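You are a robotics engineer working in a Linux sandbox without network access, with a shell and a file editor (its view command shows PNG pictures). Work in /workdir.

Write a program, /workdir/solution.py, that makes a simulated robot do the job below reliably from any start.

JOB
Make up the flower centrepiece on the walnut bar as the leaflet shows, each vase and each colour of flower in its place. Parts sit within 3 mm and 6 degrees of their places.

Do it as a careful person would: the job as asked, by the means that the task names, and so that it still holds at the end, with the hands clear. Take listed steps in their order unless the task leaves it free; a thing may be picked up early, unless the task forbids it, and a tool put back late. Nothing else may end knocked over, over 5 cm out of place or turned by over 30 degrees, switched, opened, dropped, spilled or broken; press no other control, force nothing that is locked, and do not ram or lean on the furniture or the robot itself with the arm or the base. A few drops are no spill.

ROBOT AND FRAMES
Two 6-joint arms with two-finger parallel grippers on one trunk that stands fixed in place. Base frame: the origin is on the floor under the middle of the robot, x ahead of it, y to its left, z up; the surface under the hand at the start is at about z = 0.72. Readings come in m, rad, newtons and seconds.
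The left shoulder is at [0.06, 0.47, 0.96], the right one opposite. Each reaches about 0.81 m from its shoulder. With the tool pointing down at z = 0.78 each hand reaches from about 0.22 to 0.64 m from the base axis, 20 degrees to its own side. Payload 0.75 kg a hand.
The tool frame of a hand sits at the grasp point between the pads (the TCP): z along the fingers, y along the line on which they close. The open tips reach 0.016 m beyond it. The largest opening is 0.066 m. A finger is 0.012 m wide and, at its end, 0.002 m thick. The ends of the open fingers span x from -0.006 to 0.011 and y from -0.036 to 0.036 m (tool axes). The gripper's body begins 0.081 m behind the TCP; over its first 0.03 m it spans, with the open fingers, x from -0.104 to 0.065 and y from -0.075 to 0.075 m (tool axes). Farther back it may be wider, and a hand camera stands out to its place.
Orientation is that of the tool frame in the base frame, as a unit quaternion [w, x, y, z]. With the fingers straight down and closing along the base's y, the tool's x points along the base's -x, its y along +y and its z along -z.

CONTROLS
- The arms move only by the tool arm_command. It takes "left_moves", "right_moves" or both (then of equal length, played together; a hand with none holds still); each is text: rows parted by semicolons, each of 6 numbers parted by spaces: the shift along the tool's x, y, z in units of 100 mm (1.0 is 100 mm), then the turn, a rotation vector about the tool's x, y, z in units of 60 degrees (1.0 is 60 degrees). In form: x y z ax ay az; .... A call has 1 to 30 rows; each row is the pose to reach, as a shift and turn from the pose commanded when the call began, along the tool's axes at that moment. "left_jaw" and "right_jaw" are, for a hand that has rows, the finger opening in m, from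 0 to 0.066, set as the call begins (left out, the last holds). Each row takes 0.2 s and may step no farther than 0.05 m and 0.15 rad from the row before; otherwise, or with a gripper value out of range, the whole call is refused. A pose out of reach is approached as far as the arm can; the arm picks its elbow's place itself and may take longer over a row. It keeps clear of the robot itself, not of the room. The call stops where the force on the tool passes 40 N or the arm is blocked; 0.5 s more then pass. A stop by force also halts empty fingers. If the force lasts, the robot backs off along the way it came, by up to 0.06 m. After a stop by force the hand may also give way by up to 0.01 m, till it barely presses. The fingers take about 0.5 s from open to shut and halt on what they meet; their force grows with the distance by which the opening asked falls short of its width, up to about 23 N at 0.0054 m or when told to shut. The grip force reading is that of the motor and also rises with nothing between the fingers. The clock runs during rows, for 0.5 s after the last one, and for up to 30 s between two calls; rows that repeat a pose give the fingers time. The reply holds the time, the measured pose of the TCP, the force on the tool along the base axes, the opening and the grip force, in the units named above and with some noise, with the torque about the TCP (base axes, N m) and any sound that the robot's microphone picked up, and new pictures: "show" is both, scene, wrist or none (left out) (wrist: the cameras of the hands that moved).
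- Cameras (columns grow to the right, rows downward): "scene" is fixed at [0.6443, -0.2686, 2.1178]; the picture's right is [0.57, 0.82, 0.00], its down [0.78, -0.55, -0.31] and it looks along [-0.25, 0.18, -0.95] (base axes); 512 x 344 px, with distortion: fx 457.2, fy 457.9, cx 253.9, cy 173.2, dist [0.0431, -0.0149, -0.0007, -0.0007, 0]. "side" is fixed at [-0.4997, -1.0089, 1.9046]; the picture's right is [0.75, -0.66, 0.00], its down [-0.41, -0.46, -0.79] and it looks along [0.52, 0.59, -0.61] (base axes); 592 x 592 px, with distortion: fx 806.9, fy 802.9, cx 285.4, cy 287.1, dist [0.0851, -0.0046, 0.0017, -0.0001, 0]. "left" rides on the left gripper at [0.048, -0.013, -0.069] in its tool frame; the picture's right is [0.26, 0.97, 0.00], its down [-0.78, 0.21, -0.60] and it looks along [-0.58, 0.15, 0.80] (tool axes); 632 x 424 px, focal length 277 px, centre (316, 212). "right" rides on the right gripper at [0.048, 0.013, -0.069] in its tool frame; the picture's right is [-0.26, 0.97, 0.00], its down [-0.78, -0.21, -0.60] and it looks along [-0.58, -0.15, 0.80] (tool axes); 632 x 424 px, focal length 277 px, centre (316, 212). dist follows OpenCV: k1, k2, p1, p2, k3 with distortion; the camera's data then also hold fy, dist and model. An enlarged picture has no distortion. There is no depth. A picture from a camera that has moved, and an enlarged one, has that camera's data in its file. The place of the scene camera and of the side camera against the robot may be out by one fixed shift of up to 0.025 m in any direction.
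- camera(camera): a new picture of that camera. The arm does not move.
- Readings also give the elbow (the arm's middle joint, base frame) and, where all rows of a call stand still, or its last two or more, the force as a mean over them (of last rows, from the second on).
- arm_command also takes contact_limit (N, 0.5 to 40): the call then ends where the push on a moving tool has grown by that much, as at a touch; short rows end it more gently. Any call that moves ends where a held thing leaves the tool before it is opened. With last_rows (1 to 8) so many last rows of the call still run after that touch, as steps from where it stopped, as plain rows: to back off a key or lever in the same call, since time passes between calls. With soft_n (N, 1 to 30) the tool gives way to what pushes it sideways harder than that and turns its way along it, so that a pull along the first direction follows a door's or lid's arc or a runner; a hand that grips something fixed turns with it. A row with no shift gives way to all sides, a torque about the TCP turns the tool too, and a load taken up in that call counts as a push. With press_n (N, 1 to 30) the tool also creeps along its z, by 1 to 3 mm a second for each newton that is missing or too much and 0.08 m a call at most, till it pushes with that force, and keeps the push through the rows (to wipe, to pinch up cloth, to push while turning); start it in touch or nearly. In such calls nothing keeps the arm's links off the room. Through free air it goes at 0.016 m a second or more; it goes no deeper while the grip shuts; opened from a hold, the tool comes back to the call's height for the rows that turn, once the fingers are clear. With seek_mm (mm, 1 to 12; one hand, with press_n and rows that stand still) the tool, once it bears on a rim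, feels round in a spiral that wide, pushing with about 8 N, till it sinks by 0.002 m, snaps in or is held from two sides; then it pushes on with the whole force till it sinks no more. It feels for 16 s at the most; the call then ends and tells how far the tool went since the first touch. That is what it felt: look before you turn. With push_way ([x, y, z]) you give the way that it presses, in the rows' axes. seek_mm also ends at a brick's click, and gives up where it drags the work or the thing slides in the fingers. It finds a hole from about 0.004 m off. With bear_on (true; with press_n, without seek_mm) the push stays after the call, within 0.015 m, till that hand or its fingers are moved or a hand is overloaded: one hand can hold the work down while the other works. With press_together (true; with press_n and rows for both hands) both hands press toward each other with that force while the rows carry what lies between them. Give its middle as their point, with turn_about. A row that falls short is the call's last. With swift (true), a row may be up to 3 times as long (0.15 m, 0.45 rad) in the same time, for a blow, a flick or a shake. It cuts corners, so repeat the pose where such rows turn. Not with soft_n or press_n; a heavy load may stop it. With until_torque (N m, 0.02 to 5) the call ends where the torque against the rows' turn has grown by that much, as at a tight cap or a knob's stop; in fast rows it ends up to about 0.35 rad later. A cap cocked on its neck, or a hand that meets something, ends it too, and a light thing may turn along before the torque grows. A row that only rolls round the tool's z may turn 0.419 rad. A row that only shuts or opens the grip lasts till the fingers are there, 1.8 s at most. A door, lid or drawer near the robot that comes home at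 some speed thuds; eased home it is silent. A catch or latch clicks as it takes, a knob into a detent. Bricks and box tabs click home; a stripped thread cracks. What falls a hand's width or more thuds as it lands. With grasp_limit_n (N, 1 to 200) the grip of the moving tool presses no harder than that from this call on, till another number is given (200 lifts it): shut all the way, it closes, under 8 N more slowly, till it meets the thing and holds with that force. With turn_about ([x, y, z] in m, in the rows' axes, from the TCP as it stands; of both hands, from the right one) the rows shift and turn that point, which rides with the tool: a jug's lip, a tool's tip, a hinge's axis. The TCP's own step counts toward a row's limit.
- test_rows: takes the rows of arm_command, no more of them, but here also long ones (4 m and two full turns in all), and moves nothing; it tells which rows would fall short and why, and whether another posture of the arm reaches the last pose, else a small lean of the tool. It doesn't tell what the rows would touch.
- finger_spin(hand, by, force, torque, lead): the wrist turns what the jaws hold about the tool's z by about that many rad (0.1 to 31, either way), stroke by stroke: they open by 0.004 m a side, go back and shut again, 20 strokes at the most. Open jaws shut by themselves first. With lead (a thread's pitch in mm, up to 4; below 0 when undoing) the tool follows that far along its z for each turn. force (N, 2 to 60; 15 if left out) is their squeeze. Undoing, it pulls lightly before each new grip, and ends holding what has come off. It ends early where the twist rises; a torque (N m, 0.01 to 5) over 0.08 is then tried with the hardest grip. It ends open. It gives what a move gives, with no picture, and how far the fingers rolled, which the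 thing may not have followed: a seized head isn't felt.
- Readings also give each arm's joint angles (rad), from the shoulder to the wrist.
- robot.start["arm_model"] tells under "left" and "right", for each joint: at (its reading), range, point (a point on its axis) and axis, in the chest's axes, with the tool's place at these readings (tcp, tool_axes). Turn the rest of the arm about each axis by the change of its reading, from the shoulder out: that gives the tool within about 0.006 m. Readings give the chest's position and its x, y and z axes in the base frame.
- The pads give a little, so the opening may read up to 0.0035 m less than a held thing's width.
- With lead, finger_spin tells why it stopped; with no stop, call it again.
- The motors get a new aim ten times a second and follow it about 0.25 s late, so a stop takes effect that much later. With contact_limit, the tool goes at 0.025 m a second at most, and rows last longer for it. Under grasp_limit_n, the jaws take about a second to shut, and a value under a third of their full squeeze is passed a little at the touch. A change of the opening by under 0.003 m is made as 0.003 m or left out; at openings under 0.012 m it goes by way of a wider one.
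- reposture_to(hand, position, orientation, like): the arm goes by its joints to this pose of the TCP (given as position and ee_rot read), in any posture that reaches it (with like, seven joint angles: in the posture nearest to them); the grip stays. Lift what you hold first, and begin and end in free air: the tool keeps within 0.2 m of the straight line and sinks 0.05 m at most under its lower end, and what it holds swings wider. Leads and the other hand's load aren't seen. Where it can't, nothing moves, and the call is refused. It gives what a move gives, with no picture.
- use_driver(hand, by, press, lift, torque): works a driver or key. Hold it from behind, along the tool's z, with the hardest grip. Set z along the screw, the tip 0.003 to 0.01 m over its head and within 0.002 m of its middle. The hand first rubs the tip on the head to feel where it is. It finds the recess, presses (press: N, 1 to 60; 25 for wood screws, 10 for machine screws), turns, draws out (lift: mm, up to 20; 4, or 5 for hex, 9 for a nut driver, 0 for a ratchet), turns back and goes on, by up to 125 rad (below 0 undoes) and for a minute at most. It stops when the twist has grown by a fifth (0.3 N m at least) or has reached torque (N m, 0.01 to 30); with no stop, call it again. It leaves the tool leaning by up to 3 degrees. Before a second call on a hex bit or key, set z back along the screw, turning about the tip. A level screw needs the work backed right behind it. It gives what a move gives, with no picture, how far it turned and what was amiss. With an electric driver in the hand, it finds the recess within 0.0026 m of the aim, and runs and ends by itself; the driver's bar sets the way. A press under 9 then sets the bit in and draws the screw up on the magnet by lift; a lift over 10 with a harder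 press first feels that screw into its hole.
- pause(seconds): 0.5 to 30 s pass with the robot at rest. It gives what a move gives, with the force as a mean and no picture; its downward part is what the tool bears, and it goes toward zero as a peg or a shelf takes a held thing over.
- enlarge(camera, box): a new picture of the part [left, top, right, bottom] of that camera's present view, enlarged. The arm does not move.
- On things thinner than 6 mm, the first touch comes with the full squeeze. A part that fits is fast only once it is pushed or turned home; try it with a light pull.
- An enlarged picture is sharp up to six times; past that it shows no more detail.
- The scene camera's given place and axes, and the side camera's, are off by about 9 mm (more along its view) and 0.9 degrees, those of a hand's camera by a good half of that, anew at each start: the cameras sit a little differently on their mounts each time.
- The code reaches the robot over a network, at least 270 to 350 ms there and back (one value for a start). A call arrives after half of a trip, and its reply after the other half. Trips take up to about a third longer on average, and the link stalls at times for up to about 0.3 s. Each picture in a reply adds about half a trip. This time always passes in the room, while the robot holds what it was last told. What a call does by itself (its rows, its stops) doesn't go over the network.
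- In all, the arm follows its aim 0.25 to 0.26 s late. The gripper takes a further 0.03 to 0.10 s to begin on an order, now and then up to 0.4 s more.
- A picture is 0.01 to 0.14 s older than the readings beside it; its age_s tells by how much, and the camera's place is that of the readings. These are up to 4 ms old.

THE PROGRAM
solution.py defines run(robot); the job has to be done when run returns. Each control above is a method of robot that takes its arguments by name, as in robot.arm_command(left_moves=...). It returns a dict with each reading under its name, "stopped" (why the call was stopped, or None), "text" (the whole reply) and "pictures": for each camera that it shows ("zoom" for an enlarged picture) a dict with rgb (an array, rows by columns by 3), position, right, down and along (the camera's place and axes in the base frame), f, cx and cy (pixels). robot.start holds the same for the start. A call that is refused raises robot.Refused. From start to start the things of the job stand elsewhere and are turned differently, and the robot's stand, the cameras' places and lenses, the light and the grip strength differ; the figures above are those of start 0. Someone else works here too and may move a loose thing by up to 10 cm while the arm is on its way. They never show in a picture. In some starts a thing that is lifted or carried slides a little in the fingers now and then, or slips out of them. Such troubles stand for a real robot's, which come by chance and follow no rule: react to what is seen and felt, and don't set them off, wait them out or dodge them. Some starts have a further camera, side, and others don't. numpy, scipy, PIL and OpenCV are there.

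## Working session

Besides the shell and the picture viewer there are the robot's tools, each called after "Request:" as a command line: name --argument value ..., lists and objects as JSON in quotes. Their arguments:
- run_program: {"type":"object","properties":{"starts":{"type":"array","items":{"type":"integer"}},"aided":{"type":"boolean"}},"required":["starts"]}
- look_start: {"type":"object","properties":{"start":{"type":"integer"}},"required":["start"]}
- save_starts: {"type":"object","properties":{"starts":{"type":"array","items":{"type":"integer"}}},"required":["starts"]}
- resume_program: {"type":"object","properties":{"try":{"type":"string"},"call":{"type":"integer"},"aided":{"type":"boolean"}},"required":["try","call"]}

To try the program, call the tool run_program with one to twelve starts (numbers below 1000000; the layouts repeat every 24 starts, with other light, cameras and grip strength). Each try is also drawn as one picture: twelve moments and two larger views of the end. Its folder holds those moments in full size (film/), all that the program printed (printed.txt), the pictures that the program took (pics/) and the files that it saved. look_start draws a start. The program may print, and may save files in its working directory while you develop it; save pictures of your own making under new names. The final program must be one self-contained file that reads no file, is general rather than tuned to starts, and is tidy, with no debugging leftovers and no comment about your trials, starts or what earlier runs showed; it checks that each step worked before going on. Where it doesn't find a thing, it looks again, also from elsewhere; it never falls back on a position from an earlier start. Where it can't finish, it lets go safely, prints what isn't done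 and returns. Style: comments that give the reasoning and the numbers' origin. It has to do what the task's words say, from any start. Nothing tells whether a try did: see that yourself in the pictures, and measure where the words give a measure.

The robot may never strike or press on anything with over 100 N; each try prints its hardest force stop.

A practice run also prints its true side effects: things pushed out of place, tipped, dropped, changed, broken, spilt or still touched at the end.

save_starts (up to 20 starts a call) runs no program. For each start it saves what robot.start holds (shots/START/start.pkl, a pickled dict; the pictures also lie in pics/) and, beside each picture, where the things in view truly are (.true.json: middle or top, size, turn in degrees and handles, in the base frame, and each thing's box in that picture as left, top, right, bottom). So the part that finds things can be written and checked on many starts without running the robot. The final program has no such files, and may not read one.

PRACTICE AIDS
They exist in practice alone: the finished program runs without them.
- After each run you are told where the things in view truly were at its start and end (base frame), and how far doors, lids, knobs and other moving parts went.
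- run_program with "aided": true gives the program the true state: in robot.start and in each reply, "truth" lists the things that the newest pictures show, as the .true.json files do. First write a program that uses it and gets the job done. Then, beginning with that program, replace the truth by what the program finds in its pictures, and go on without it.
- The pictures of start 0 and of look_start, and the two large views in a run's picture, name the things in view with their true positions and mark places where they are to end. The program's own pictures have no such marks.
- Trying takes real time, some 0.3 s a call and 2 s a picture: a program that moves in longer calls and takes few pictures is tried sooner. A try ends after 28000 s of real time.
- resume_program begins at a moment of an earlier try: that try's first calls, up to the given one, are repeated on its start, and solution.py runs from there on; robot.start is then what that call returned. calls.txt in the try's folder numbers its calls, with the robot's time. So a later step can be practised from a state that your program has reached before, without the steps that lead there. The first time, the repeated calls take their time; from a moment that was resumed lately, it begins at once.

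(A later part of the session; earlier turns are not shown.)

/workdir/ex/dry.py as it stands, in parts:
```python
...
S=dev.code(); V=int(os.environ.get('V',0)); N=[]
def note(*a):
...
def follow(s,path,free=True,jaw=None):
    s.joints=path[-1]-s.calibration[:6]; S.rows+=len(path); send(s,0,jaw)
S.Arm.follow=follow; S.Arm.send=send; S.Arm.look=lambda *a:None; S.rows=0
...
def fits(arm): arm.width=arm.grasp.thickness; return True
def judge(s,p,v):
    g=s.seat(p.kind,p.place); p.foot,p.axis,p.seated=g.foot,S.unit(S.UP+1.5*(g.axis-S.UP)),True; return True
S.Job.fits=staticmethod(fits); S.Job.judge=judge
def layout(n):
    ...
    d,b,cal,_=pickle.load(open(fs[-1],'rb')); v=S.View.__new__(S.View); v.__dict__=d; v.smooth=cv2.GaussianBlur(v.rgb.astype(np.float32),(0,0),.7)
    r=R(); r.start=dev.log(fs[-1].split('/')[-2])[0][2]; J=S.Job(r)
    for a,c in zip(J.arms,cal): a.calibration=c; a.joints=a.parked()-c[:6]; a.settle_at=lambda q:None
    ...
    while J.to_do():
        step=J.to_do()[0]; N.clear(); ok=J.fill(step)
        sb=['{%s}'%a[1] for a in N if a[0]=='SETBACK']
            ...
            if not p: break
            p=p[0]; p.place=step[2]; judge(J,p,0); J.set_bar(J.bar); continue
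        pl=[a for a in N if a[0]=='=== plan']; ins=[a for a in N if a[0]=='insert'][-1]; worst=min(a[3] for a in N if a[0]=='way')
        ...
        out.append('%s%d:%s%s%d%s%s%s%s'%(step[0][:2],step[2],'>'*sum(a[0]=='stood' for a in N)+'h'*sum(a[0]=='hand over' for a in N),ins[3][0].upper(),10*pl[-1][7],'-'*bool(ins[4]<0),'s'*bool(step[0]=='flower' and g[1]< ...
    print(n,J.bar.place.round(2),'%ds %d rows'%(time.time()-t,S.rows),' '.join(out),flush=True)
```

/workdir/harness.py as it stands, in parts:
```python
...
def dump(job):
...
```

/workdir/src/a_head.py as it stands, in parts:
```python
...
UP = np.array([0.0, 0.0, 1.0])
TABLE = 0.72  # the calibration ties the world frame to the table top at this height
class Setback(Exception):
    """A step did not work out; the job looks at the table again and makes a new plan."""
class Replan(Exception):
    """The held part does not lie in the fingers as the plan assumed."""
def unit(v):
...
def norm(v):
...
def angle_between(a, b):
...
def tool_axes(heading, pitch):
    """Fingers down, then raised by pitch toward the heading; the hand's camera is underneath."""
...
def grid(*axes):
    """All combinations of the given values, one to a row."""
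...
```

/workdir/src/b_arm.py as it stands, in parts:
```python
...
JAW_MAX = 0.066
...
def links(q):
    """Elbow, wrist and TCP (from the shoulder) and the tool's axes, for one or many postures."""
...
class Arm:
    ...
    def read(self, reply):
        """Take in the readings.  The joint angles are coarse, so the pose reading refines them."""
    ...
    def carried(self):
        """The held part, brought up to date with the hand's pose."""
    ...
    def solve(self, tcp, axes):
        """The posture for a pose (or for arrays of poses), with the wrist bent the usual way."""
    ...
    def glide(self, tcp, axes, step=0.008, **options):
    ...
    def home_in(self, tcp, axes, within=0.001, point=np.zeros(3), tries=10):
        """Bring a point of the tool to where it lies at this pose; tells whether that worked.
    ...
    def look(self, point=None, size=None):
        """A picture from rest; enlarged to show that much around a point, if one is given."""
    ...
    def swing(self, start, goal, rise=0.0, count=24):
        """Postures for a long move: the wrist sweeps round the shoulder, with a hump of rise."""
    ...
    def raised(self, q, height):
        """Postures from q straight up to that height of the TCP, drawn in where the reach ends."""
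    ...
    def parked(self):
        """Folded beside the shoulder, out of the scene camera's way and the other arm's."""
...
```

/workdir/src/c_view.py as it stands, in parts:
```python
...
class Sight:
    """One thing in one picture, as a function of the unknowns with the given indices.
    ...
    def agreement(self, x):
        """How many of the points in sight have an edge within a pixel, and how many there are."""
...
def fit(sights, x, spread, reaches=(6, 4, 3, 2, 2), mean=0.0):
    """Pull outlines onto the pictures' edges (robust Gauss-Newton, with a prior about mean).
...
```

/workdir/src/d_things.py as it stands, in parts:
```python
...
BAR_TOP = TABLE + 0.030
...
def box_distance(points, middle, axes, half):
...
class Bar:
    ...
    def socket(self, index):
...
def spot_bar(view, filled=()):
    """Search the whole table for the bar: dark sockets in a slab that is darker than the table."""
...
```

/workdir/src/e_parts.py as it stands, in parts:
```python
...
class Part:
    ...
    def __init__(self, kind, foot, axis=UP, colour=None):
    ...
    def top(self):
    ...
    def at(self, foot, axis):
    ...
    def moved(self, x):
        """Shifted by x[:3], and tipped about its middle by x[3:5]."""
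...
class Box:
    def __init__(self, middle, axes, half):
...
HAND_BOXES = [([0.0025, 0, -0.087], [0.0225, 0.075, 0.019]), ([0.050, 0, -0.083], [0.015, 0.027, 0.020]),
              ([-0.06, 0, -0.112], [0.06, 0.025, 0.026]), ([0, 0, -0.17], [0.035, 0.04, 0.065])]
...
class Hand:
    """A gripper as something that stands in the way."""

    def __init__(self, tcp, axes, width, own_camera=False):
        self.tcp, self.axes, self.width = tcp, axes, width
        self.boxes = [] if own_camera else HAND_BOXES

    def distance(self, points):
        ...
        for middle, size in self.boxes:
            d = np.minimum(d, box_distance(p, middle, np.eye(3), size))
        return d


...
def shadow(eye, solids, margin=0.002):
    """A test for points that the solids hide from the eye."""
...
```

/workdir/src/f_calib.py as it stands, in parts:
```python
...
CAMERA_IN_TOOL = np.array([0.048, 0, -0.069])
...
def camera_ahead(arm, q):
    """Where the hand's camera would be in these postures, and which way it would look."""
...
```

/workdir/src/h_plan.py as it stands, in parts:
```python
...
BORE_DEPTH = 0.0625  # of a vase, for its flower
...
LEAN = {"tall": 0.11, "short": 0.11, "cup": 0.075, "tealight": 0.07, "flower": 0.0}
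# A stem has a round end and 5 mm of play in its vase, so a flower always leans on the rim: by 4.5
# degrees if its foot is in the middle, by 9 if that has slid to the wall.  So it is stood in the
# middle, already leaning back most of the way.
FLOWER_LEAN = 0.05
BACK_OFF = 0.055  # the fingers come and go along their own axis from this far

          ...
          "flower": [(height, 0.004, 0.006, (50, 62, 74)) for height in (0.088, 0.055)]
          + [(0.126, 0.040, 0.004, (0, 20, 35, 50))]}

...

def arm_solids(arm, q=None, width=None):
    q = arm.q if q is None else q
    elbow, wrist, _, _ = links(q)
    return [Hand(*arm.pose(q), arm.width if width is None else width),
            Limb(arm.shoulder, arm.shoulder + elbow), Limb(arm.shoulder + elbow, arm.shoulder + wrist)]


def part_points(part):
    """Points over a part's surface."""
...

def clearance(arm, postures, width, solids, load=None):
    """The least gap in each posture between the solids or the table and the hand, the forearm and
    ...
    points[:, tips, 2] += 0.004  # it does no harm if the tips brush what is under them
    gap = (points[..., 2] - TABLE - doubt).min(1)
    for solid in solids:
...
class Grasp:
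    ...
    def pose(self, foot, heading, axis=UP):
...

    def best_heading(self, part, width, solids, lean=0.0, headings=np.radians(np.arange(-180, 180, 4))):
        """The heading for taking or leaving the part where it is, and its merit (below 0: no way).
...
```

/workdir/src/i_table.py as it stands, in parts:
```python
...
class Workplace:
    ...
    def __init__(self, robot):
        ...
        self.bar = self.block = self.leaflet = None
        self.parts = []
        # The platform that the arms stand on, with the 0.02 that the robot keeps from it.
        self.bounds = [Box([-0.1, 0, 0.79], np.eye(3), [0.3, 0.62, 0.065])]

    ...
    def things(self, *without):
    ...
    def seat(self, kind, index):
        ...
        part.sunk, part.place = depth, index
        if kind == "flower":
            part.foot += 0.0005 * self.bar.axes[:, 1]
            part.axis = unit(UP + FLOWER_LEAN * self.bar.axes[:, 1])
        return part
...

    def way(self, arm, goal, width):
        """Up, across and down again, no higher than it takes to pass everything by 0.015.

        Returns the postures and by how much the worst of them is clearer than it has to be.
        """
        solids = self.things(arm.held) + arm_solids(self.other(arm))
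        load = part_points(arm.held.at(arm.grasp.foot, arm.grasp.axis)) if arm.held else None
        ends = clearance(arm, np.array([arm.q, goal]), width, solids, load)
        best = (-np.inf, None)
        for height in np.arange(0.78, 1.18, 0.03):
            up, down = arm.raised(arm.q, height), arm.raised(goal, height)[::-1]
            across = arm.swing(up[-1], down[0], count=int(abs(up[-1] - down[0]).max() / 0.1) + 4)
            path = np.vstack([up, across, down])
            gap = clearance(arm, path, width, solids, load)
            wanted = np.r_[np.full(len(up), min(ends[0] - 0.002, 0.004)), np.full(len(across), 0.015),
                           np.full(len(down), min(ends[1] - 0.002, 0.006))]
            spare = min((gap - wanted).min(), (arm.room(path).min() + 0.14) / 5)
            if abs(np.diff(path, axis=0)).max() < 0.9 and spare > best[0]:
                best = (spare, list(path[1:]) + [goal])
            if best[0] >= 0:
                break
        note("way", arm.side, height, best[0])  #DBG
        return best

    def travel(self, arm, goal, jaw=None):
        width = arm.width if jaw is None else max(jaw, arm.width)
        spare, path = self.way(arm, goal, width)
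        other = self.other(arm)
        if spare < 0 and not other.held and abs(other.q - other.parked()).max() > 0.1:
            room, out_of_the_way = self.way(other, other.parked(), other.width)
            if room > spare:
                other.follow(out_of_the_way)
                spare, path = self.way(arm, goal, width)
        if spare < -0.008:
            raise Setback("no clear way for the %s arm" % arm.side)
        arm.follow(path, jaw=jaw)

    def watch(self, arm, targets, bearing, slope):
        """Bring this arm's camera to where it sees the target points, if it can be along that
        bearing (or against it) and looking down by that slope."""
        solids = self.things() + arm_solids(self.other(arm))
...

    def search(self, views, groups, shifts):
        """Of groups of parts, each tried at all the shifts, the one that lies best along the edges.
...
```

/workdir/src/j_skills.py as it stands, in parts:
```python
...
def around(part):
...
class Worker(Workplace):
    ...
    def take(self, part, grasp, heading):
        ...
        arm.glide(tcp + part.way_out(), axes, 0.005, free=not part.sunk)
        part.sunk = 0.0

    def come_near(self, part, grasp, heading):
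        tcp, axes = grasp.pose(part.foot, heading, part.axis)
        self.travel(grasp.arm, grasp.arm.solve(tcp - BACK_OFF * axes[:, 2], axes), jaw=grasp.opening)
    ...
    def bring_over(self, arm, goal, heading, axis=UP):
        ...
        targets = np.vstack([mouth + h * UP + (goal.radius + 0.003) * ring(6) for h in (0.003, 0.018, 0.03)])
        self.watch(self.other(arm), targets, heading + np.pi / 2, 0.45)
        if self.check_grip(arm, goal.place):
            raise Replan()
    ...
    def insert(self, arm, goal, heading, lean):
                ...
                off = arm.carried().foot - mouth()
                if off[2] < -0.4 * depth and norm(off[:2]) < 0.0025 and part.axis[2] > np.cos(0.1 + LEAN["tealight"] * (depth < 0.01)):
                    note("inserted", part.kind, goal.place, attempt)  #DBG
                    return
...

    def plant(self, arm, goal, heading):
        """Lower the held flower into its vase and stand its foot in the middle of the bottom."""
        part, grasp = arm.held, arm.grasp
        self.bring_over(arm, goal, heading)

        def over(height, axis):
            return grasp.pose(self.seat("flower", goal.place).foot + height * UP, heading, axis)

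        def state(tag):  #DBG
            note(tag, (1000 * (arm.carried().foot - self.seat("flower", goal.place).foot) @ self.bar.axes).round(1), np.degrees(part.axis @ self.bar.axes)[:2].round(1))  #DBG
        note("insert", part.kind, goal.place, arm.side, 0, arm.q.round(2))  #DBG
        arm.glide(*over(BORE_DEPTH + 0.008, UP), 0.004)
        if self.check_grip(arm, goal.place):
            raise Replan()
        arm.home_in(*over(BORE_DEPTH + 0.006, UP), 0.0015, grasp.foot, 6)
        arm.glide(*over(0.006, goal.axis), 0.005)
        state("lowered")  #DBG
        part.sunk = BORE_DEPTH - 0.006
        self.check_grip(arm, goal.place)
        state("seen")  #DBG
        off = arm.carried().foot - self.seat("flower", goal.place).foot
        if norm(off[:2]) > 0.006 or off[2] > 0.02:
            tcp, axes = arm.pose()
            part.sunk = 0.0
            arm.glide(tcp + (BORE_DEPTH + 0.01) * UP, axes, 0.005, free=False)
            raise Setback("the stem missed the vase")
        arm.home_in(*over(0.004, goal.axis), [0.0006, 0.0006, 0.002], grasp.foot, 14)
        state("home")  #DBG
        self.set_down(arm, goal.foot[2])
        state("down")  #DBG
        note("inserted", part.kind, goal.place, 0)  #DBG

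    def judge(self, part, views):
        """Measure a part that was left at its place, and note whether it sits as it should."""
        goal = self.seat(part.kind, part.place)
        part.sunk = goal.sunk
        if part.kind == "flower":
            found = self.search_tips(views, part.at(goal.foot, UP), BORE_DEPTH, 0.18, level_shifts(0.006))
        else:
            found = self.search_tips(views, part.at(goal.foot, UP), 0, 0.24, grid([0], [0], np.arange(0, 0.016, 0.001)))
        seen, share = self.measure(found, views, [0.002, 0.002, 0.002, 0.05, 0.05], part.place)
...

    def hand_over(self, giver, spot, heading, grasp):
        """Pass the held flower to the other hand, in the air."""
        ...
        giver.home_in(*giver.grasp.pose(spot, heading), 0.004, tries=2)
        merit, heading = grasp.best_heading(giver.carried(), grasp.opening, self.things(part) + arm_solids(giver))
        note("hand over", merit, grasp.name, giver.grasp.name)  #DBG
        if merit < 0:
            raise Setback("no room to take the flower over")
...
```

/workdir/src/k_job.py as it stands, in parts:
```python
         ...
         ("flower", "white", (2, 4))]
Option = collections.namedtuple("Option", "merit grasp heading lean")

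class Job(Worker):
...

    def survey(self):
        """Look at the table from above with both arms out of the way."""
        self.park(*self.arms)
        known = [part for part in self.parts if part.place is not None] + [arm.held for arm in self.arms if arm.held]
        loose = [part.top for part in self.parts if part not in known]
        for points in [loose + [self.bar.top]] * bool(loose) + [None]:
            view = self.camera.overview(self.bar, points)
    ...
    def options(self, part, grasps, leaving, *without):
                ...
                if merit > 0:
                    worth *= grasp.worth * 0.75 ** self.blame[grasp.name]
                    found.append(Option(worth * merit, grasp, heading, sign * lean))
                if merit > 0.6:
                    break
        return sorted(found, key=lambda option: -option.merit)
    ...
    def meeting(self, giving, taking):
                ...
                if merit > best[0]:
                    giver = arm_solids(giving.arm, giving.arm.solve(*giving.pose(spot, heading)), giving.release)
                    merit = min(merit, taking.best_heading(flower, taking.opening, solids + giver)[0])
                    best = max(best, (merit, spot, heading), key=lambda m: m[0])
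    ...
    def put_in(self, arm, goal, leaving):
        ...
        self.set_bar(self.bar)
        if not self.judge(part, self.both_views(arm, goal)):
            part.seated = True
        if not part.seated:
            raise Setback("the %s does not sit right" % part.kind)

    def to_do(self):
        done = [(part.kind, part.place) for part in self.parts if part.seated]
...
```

```bash
cd /workdir && python3 - <<'E'
import dev
sub=dev.sub
# ---- other arm as an obstacle
sub('src/e_parts.py','''    def __init__(self, tcp, axes, width, own_camera=False):
        self.tcp, self.axes, self.width = tcp, axes, width
        self.boxes = [] if own_camera else HAND_BOXES
''','''    def __init__(self, tcp, axes, width, margin=0.0, boxes=HAND_BOXES):
        self.tcp, self.axes, self.width, self.margin, self.boxes = tcp, axes, width, margin, boxes
''')
sub('src/e_parts.py','box_distance(p, middle, np.eye(3), size))','box_distance(p, middle, np.eye(3), size) - self.margin)')
sub('src/h_plan.py','''def arm_solids(arm, q=None, width=None):
    q = arm.q if q is None else q
    elbow, wrist, _, _ = links(q)
    return [Hand(*arm.pose(q), arm.width if width is None else width),''','''def arm_solids(arm, q=None, width=None):
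    """An arm as the other one has to avoid it; the margin is for what the boxes leave out."""
    q = arm.q if q is None else q
    elbow, wrist, _, _ = links(q)
    return [Hand(*arm.pose(q), arm.width if width is None else width, 0.012),''')
sub('src/h_plan.py','''# A stem has a round end and 5 mm of play in its vase, so a flower always leans on the rim: by 4.5
# degrees if its foot is in the middle, by 9 if that has slid to the wall.  So it is stood in the
# middle, already leaning back most of the way.
FLOWER_LEAN = 0.05
''','''# A stem has a round end and 5 mm of play in its vase, so a flower always comes to lean on the rim:
# by 3 degrees if its foot is 1.7 mm toward that side, by 9 if that has slid to the other wall, as
# it does after any knock.  So it is let go leaning a little, just short of the floor and the rim.
FLOWER_LEAN, STEM_AT_RIM = 0.03, 0.0035
''')
sub('src/h_plan.py','''          + [(0.126, 0.040, 0.004, (0, 20, 35, 50))]}''','''          + [(0.126, 0.040, 0.004, (0, 20, 35, 50)), (0.126, 0.040, 0.008, (60, 72))]}''')
sub('src/h_plan.py','''    def best_heading(self,''','''    def solids(self, part, heading):
        """The arm as it will be when it has left the part there, and when it has backed off."""
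        tcp, axes = self.pose(part.foot, heading, part.axis)
        return [solid for back in (0, BACK_OFF)
                for solid in arm_solids(self.arm, self.arm.solve(tcp - back * axes[:, 2], axes), self.release)]

    def best_heading(self,''')
s=open('src/i_table.py').read()
a=s.index('    def way(self'); b=s.index('    def search(self')
s=s[:a]+'''    def way(self, arm, goal, width):
        """Up, across and down again, no higher than it takes to pass everything by 0.015.

        Returns the postures and by how much the worst of them is clearer than it has to be.
        """
        solids, other = self.things(arm.held), arm_solids(self.other(arm))
        load = part_points(arm.held.at(arm.grasp.foot, arm.grasp.axis)) if arm.held else None
        ends = clearance(arm, np.array([arm.q, goal]), width, solids, load)
        best = (-np.inf, None)
        for height in np.arange(0.78, 1.18, 0.03):
            up, down = arm.raised(arm.q, height), arm.raised(goal, height)[::-1]
            across = arm.swing(up[-1], down[0], count=int(abs(up[-1] - down[0]).max() / 0.1) + 4)
            path = np.vstack([up, across, down])
            wanted = np.r_[np.full(len(up), min(ends[0] - 0.002, 0.004)), np.full(len(across), 0.015),
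                           np.full(len(down), min(ends[1] - 0.002, 0.006))]
            apart = clearance(arm, path, width, other, load, floor=0.0)
            spare = min((clearance(arm, path, width, solids, load) - wanted).min(),
                        apart.min() - min(apart[0] - 0.001, 0.008), (arm.room(path).min() + 0.14) / 5)
            if abs(np.diff(path, axis=0)).max() < 0.9 and spare > best[0]:
                best = (spare, list(path[1:]) + [goal])
            if best[0] >= 0:
                break
        note("way", arm.side, height, best[0])  #DBG
        return best

    def travel(self, arm, goal, jaw=None):
        """Go to a posture; the other arm is sent home first if it is in the way and has nothing."""
        width = arm.width if jaw is None else max(jaw, arm.width)
        spare, path = self.way(arm, goal, width)
        other = self.other(arm)
        if spare < 0 and not other.held and abs(other.q - other.parked()).max() > 0.1:
            room, out_of_the_way = self.way(other, other.parked(), other.width)
            if room > max(spare, -0.008):
                other.follow(out_of_the_way)
                spare, path = self.way(arm, goal, width)
        if spare < -0.008:
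            raise Setback("no clear way for the %s arm" % arm.side)
        arm.follow(path, jaw=jaw)

    def watch(self, arm, targets, bearing, slope, coming=()):
        """Bring this arm's camera to where it sees the target points, if it can be along that
        bearing (or against it) and looking down by that slope.  It also keeps clear of the solids
        that are coming.  After setbacks, chance has a say, so that it looks from elsewhere."""
        solids = self.things() + arm_solids(self.other(arm))
        middle = targets.mean(0)
        bearings, slopes, distance, short = grid(np.radians(np.arange(-110, 111, 10)), np.radians([20, 28, 36, 46, 56]),
                                                 [0.17, 0.21, 0.26, 0.33, 0.42], np.radians([10, 22])).T
        bearings = bearings + np.arctan2(*(middle - arm.shoulder)[1::-1])
        ray = np.stack([np.cos(bearings) * np.cos(slopes), np.sin(bearings) * np.cos(slopes), -np.sin(slopes)], 1)
        # The camera looks 36 degrees ahead of the fingers; the target is to lie short of its axis.
        axes = tool_axes(bearings, np.radians(90 - 36) - slopes + short)
        q = arm.solve(middle - distance[:, None] * ray - axes @ CAMERA_IN_TOOL, axes)
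        eye, ahead = camera_ahead(arm, q)
        outside = np.mean(angle_between(targets - eye[:, None], ahead[:, None]) > 0.72, 1)
        merit = (abs(np.cos(bearings - bearing)) - 1.5 * distance - abs(slopes - slope) + np.minimum(arm.room(q), 0.2)
                 - 0.04 * abs(q - arm.q).max(1) - 2 * outside + 0.07 * min(self.setbacks, 3) * self.chance.normal(size=len(q)))
        good = []
        for i in np.argsort(-merit):
            if len(good) > 5 and merit[i] < sorted(good)[-6][0]:
                break
            if arm.room(q[i]) > 0.03 and clearance(arm, q[i:i + 1], JAW_MAX, solids + list(coming))[0] > 0.02:
                hidden = shadow(eye[i], solids + [Hand(*arm.pose(q[i]), JAW_MAX, boxes=[])], -0.001)(targets)
                good.append((merit[i] - 2 * hidden.mean(), i))
        for score, i in sorted(good, reverse=True)[:12]:
            spare, path = self.way(arm, q[i], JAW_MAX)
            if spare > -0.003:
                note("watch", arm.side, score, distance[i], np.degrees([bearings[i] - bearing, slopes[i]]))  #DBG
                arm.follow(path, jaw=JAW_MAX)
                return arm.look()
        raise Setback("the %s hand finds no place to look from" % arm.side)

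    def hidden_from(self, view, thing):
        """A test for the points of a thing that others cover in this picture."""
        hands = []
        if view.arm:
            hands = [Hand(*view.arm.pose(view.joints + view.arm.calibration[:6]), view.width, boxes=[]),
                     Hand(*self.other(view.arm).pose(), self.other(view.arm).width)]
        return shadow(view.eye, self.things(thing) + hands, 0.001)

'''+s[b:]
open('src/i_table.py','w').write(s)
sub('src/i_table.py','''        self.parts = []
''','''        self.parts = []
        self.setbacks, self.chance = 0, np.random.default_rng(0)
''')
sub('src/i_table.py','''        if kind == "flower":
            part.foot += 0.0005 * self.bar.axes[:, 1]
            part.axis''','''        if kind == "flower":
            part.axis''')
sub('src/h_plan.py','def clearance(arm, postures, width, solids, load=None):','def clearance(arm, postures, width, solids, load=None, floor=TABLE):')
sub('src/h_plan.py','(points[..., 2] - TABLE - doubt)','(points[..., 2] - floor - doubt)')
# ---- skills
sub('src/j_skills.py','''        self.watch(self.other(arm), targets, heading + np.pi / 2, 0.45)
''','''        self.watch(self.other(arm), targets, heading + np.pi / 2, 0.45, arm.grasp.solids(goal, heading))
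''')
sub('src/j_skills.py','''                if off[2] < -0.4 * depth and norm(off[:2]) < 0.0025 and part.axis[2] > np.cos(0.1 + LEAN["tealight"] * (depth < 0.01)):
''','''                loose = part.kind == "tealight"
                if (off[2] < min(-0.4 * depth, -0.0025) and norm(off[:2]) < 0.0025 + 0.002 * loose
                        and part.axis[2] > np.cos(0.1 + LEAN["tealight"] * loose)):
''')
s=open('src/j_skills.py').read()
a=s.index('    def plant(self'); b=s.index('    def hand_over(self')
s=s[:a]+'''    def plant(self, arm, goal, heading):
        """Lower the held flower into its vase till its foot hangs 1 mm over the bottom."""
        part, grasp = arm.held, arm.grasp
        self.bring_over(arm, goal, heading)

        def bottom():
            return self.seat("flower", goal.place).foot

        def state(tag):  #DBG
            note(tag, (1000 * (arm.carried().foot - bottom()) @ self.bar.axes).round(1), np.degrees(part.axis @ self.bar.axes)[:2].round(1))  #DBG
        note("insert", part.kind, goal.place, arm.side, 0, arm.q.round(2))  #DBG
        arm.glide(*grasp.pose(bottom() + (BORE_DEPTH + 0.008) * UP, heading), 0.004)
        if self.check_grip(arm, goal.place):
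            raise Replan()
        arm.home_in(*grasp.pose(bottom() + (BORE_DEPTH + 0.006) * UP, heading), 0.0015, grasp.foot, 6)
        part.sunk = BORE_DEPTH - 0.006
        for _ in range(5):
            arm.glide(*grasp.pose(bottom() + 0.006 * UP + 0.05 * goal.axis * [1, 1, 0], heading, goal.axis), 0.005)
            self.check_grip(arm, goal.place)
            state("lowered")  #DBG
            off, lean = arm.carried().foot - bottom(), part.axis * [1, 1, 0]
            if norm(off[:2]) > 0.007 or off[2] > 0.02:
                self.draw_out(arm, bottom()[2] + BORE_DEPTH)
                raise Setback("the stem missed the vase")
            # The wrist does not set the lean to better than 0.01, so the foot is placed to suit it.
            if abs(norm(lean) - FLOWER_LEAN) < 0.011:
                tcp, axes = arm.pose()
                shift = min(STEM_AT_RIM - BORE_DEPTH * norm(lean), 0.002) * unit(lean) + 0.001 * UP - off
                if arm.home_in(tcp + shift, axes, 0.0007, grasp.foot, 16):
                    break
        state("home")  #DBG
        note("inserted", part.kind, goal.place, 0)  #DBG

    @staticmethod
    def draw_out(arm, level):
        """Raise the held part along its axis till its foot is clear over that level."""
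        part = arm.carried()
        tcp, axes = arm.pose()
        part.sunk = 0.0
        arm.glide(tcp + max(level + 0.008 - part.foot[2], 0.002) * part.axis, axes, 0.004, free=False)

    def judge(self, part, views, most_tilt):
        """Measure a part that was left at its place, and note whether it sits as it should.

        Tells whether it could be made out.
        """
        goal = self.seat(part.kind, part.place)
        part.sunk, spread = goal.sunk, [0.002, 0.002, 0.002, 0.05, 0.05]
        seen, share = part.at(goal.foot, UP), 0.0
        if part.kind == "flower":
            found = self.search_tips(views, seen, BORE_DEPTH, 0.18, level_shifts(0.006))
            seen, share = self.measure(found, views, spread, part.place)
        else:
            seen, share = self.measure(seen, views, spread, part.place, (3, 2, 2))
            if share < 0.75:  # it may have caught on the rim
                found = self.search_tips(views, part.at(goal.foot, UP), 0, 0.24, grid([0], [0], np.arange(0, 0.016, 0.001)))
                seen, share = max((seen, share), self.measure(found, views, spread, part.place), key=lambda m: m[1])
        off, tilt = seen.foot - self.seat(part.kind, part.place).foot, angle_between(seen.axis, UP)
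        note("END", part.kind, part.place, (1000 * off @ self.bar.axes).round(1), np.degrees(seen.axis @ self.bar.axes)[:2].round(1), share)  #DBG
        if share < 0.55:
            return False
        # The job allows 3 mm; the rest is left for the error of this measurement.
        part.seated = abs(off[2]) < 0.002 and norm(off[:2]) < 0.0027 and tilt < np.radians(most_tilt)
        if part.seated and part.kind != "flower":
            seen = self.seat(part.kind, part.place)
        part.foot, part.axis = seen.foot, seen.axis
        return True

    def inspect(self, parts, most_tilt):
        """Judge placed parts with both hands' cameras, from the front left and the front right.

        Returns those that could not be made out.
        """
        targets = np.vstack([around(part)[::1 + len(parts) // 4] for part in parts])
        ahead = self.bar.place[2] + np.pi / 2
        for arm in self.arms:
            self.watch(arm, targets, ahead - 0.7 * arm.out, 0.55)
        unseen = []
        for index in sorted({part.place for part in parts}):
            here = [part for part in parts if part.place == index]
            low, high = BAR_TOP, max(part.top[2] for part in here)
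            views = [arm.look(self.bar.socket(index) + (high - low) / 2 * UP, high - low + 0.07) for arm in self.arms]
            unseen += [part for part in here if not self.judge(part, views, most_tilt)]
        return unseen

'''+s[b:]
open('src/j_skills.py','w').write(s)
sub('src/j_skills.py','''            part.sunk = 0.0
            tcp, axes = arm.pose()
            arm.glide(tcp + (mouth()[2] + 0.008 - arm.carried().foot[2]) * part.axis, axes, 0.003, free=False)
''','''            self.draw_out(arm, mouth()[2])
''')
sub('src/j_skills.py','''        merit, heading = grasp.best_heading(giver.carried(), grasp.opening, self.things(part) + arm_solids(giver))
''','''        merit, heading = grasp.best_heading(giver.carried(), grasp.opening,
                                            self.things(part) + giver.grasp.solids(part, heading))
''')
# ---- job
sub('src/k_job.py','''                    giver = arm_solids(giving.arm, giving.arm.solve(*giving.pose(spot, heading)), giving.release)
''','''                    giver = giving.solids(flower, heading)
''')
sub('src/k_job.py','''                    worth *= grasp.worth * 0.75 ** self.blame[grasp.name]
''','''                    worth *= grasp.worth * 0.75 ** self.blame[grasp.name]
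                    if grasp.by_stem and leaving and part.place is not None:
                        worth *= 0.55  # pads that leave a stem often flick it over
''')
sub('src/k_job.py','''        if not self.judge(part, self.both_views(arm, goal)):
            part.seated = True
        if not part.seated:
''','''        if not self.judge(part, self.both_views(arm, goal), FRESH_TILT):
            self.confirm([part], FRESH_TILT)
        if not part.seated:
''')
s=open('src/k_job.py').read()
a=s.index('    def to_do(self')
s=s[:a]+'''    def confirm(self, parts, most_tilt):
        """Inspect placed parts, the doubtful ones again from elsewhere.  What still cannot be made
        out is not at its place; it is forgotten, and the next survey looks for it."""
        for part in self.inspect(parts, most_tilt):
            self.setbacks += 1
            if self.inspect([part], most_tilt):
                note("NB gone", part.kind, part.place)  #DBG
                part.seated = False
                self.parts.remove(part)
                self.set_bar(self.bar)

    def to_do(self):
        done = [(part.kind, part.place) for part in self.parts if part.seated]
        return [(kind, colour, index) for kind, colour, places in STEPS for index in places if (kind, index) not in done]

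    def recover(self):
        """Forget a part that has left the fingers; the next survey looks for it."""
        for arm in self.arms:
            if arm.held and not self.fits(arm):
                note("NB lost", arm.held.kind, arm.carried().foot.round(3), arm.width)  #DBG
                if not self.other(arm).held:
                    self.parts.remove(arm.held)
                arm.held = None

    def fill(self, step):
        """Work at one socket until it is filled, or raise the last setback."""
        self.blame.clear()
        self.setbacks, upset = 0, False
        for _ in range(60):
            try:
                if upset or not self.holder():
                    self.survey()
                upset, self.trying = False, None
                if step in self.to_do():
                    self.advance(*step)
            except Replan:
                note("REPLAN")  #DBG
            except (Setback, self.robot.Refused) as setback:
                note("SETBACK", setback)  #DBG
                self.blame[self.trying] += 1
                self.recover()
                self.setbacks, upset = self.setbacks + 1, True
                if self.setbacks > 8:
                    raise
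            if step not in self.to_do():
                return
        raise Setback("the %s keeps sliding in the fingers" % step[0])

    def work(self):
        self.prepare()
        dump(self)  #DBG
        for _ in range(5):
            while self.to_do():
                self.fill(self.to_do()[0])
            note("NB inspect")  #DBG
            self.park(*self.arms)
            self.setbacks = 0
            self.confirm(list(self.parts), LAST_TILT)
            if not self.to_do():
                break


def run(robot):
    job = Job(robot)
    try:
        job.work()
    except (Setback, robot.Refused) as setback:
        print("Given up:", setback)
    job.park(*job.arms)
    print("left", len(job.to_do()))
'''
open('src/k_job.py','w').write(s)
sub('src/k_job.py','''Option = collections''','''# The tilt in degrees at which a part is set anew.  The job allows 6, but a flower's foot creeps, so
# that its tilt grows by a twentieth in 100 s.
FRESH_TILT, LAST_TILT = 4.4, 5.4
Option = collections''')
sub('src/k_job.py','''    def survey(self):
        """Look at the table from above with both arms out of the way."""
        self.park(*self.arms)
''','''    def find_bar(self):
        """Check from above that the bar is where it was; if it is not, look for it all over."""
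        for anywhere in (False, True):
            bar = spot_bar(self.camera.look(), self.bar.filled) if anywhere else self.bar
            if bar:
                self.set_bar(bar)
                view = self.camera.look(bar.top, 0.34)
                sight = Sight(lambda x: (view, bar.moved(x)), range(3), self.hidden_from(view, bar))
                x, _ = fit([sight], np.zeros(3), [0.005, 0.005, 0.02], WIDE)
                agreed, shown = sight.agreement(x)
                note("find_bar" if not anywhere else "NB bar moved", agreed, shown, (1000 * x).round(1))  #DBG
                if agreed > 0.6 * shown:
                    if anywhere or norm(x * [1, 1, 0.15]) > 0.002:  # else the hands' measurement is better
                        self.set_bar(bar.moved(x))
                    return
        raise Setback("the bar is not to be seen")

    def survey(self):
        """Look at the table from above with both arms out of the way."""
        self.park(*self.arms)
        self.find_bar()
''')
sub('src/k_job.py','for points in [loose + [self.bar.top]] * bool(loose) + [None]:','for points in [loose] * bool(loose) + [None]:')
sub('ex/dry.py','def judge(s,p,v):','def judge(s,p,v,t):')
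sub('ex/dry.py',"step=J.to_do()[0]; N.clear(); ok=J.fill(step)","""step=J.to_do()[0]; N.clear(); ok=True
        try: J.fill(step)
        except S.Setback: ok=False""")
sub('ex/dry.py',"judge(J,p,0)","judge(J,p,0,0)")
sub('ex/dry.py',"    print(n,J.bar","    N.clear(); J.park(*J.arms); J.confirm(list(J.parts),5); out.append(str([(a[1][0],round(a[2],2),a[3],a[4].round().tolist()) for a in N if a[0]=='watch'])+' apart %.3f'%S.apart)\n    print(n,J.bar")
sub('ex/dry.py',"    s.joints=path[-1]-s.calibration[:6];","    S.apart=min(S.apart,S.clearance(s,np.array(path),s.width,S.arm_solids(S.J.other(s)),floor=0).min())\n    s.joints=path[-1]-s.calibration[:6];")
sub('ex/dry.py',"J=S.Job(r)","J=S.J=S.Job(r); S.apart=1; S.Job.find_bar=lambda s:None")
sub('ex/dry.py',"S.unit(S.UP+1.5*(g.axis-S.UP))","S.unit(S.UP+2*(g.axis-S.UP))")
E
grep -n "Hand(" src/*.py | cut -c1-150; (OMP_NUM_THREADS=1 timeout 570 python3 ex/dry.py 3 7 > /tmp/a.txt 2>&1 &) ; OMP_NUM_THREADS=1 timeout 570 python3 ex/dry.py 20 1 2>&1 | tail -20; sleep 5; cat /tmp/a.txt
```

```text
src/h_plan.py:43:    return [Hand(*arm.pose(q), arm.width if width is None else width, 0.012),
src/i_table.py:115:                hidden = shadow(eye[i], solids + [Hand(*arm.pose(q[i]), JAW_MAX, boxes=[])], -0.001)(targets)
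src/i_table.py:129:            hands = [Hand(*view.arm.pose(view.joints + view.arm.calibration[:6]), view.width, boxes=[]),
src/i_table.py:130:                     Hand(*self.other(view.arm).pose(), self.other(view.arm).width)]
20 [ 0.44 -0.02 -1.62] 122s 4368 rows ta1:L10 ta3:L9 ta5:>R10 sh0:L9 sh2:L6 sh4:>R7 sh6:>R9 cu7:L8 cu8:R8 cu9:R8 te7:L7 te8:R7 te9:L5 fl3:R10 fl1:R9 fl5:R10 fl0:hL8 fl6:R10 fl2:R2s fl4:R2s [('l', np.float64(0.35), np.float64(0.33), [-8.0, 28.0]), ('r', np.float64(-0.17), np.float64(0.26), [20.0, 28.0])] apart 0.010
1 [ 0.6  -0.08 -1.65] 86s 5028 rows ta1:L5 ta3:>R7 ta5:>R9 sh0:L5 sh2:>R1 sh4:>R5 sh6:>R8 cu7:L5 cu8:R6 cu9:R8 te7:L5 te8:R5 te9:>R7 fl3:R9 fl1:R4 fl5:R10 fl0:hL7 fl6:R9 fl2:R1s fl4:R2s [('l', np.float64(0.37), np.float64(0.26), [-19.0, 28.0]), ('r', np.float64(-0.14), np.float64(0.26), [-20.0, 36.0])] apart 0.010
3 [ 0.49 -0.05 -1.52] 115s 4735 rows ta1:L10 ta3:L6 ta5:>R10 sh0:L9 sh2:L5 sh4:>R7 sh6:>R9 cu7:L8 cu8:R8 cu9:R8 te7:L7 te8:L5 te9:>R7 fl3:R10 fl1:R9 fl5:R10 fl0:hL8 fl6:R10 fl2:R2s fl4:R2s [('l', np.float64(0.27), np.float64(0.33), [-12.0, 28.0]), ('r', np.float64(-0.09), np.float64(0.26), [19.0, 28.0])] apart 0.010
7 [ 0.59 -0.03 -1.76] 77s 4901 rows ta1:L6 ta3:L4 ta5:>R9 sh0:L6 sh2:L4 sh4:>R4 sh6:>R9 cu7:L6 cu8:R6 cu9:R8 te7:L6 te8:L4 te9:>R7 fl3:R9 fl1:hL9 fl5:R10 fl0:hL7 fl6:R9 fl2:hL2s! fl4:R2s [('l', np.float64(0.39), np.float64(0.33), [-11.0, 36.0]), ('r', np.float64(-0.09), np.float64(0.26), [-21.0, 36.0])] apart 0.007
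```

```bash
cd /workdir && ls && wc -l src/*
```

```text
build.py
dev.py
ex
harness.py
mont.py
pics
runs
shots
solution.py
src
start0
stats.py
v
    83 src/a_head.py
   266 src/b_arm.py
   189 src/c_view.py
   112 src/d_things.py
   184 src/e_parts.py
    90 src/f_calib.py
   170 src/g_survey.py
   134 src/h_plan.py
   186 src/i_table.py
   298 src/j_skills.py
   283 src/k_job.py
  1995 total
```

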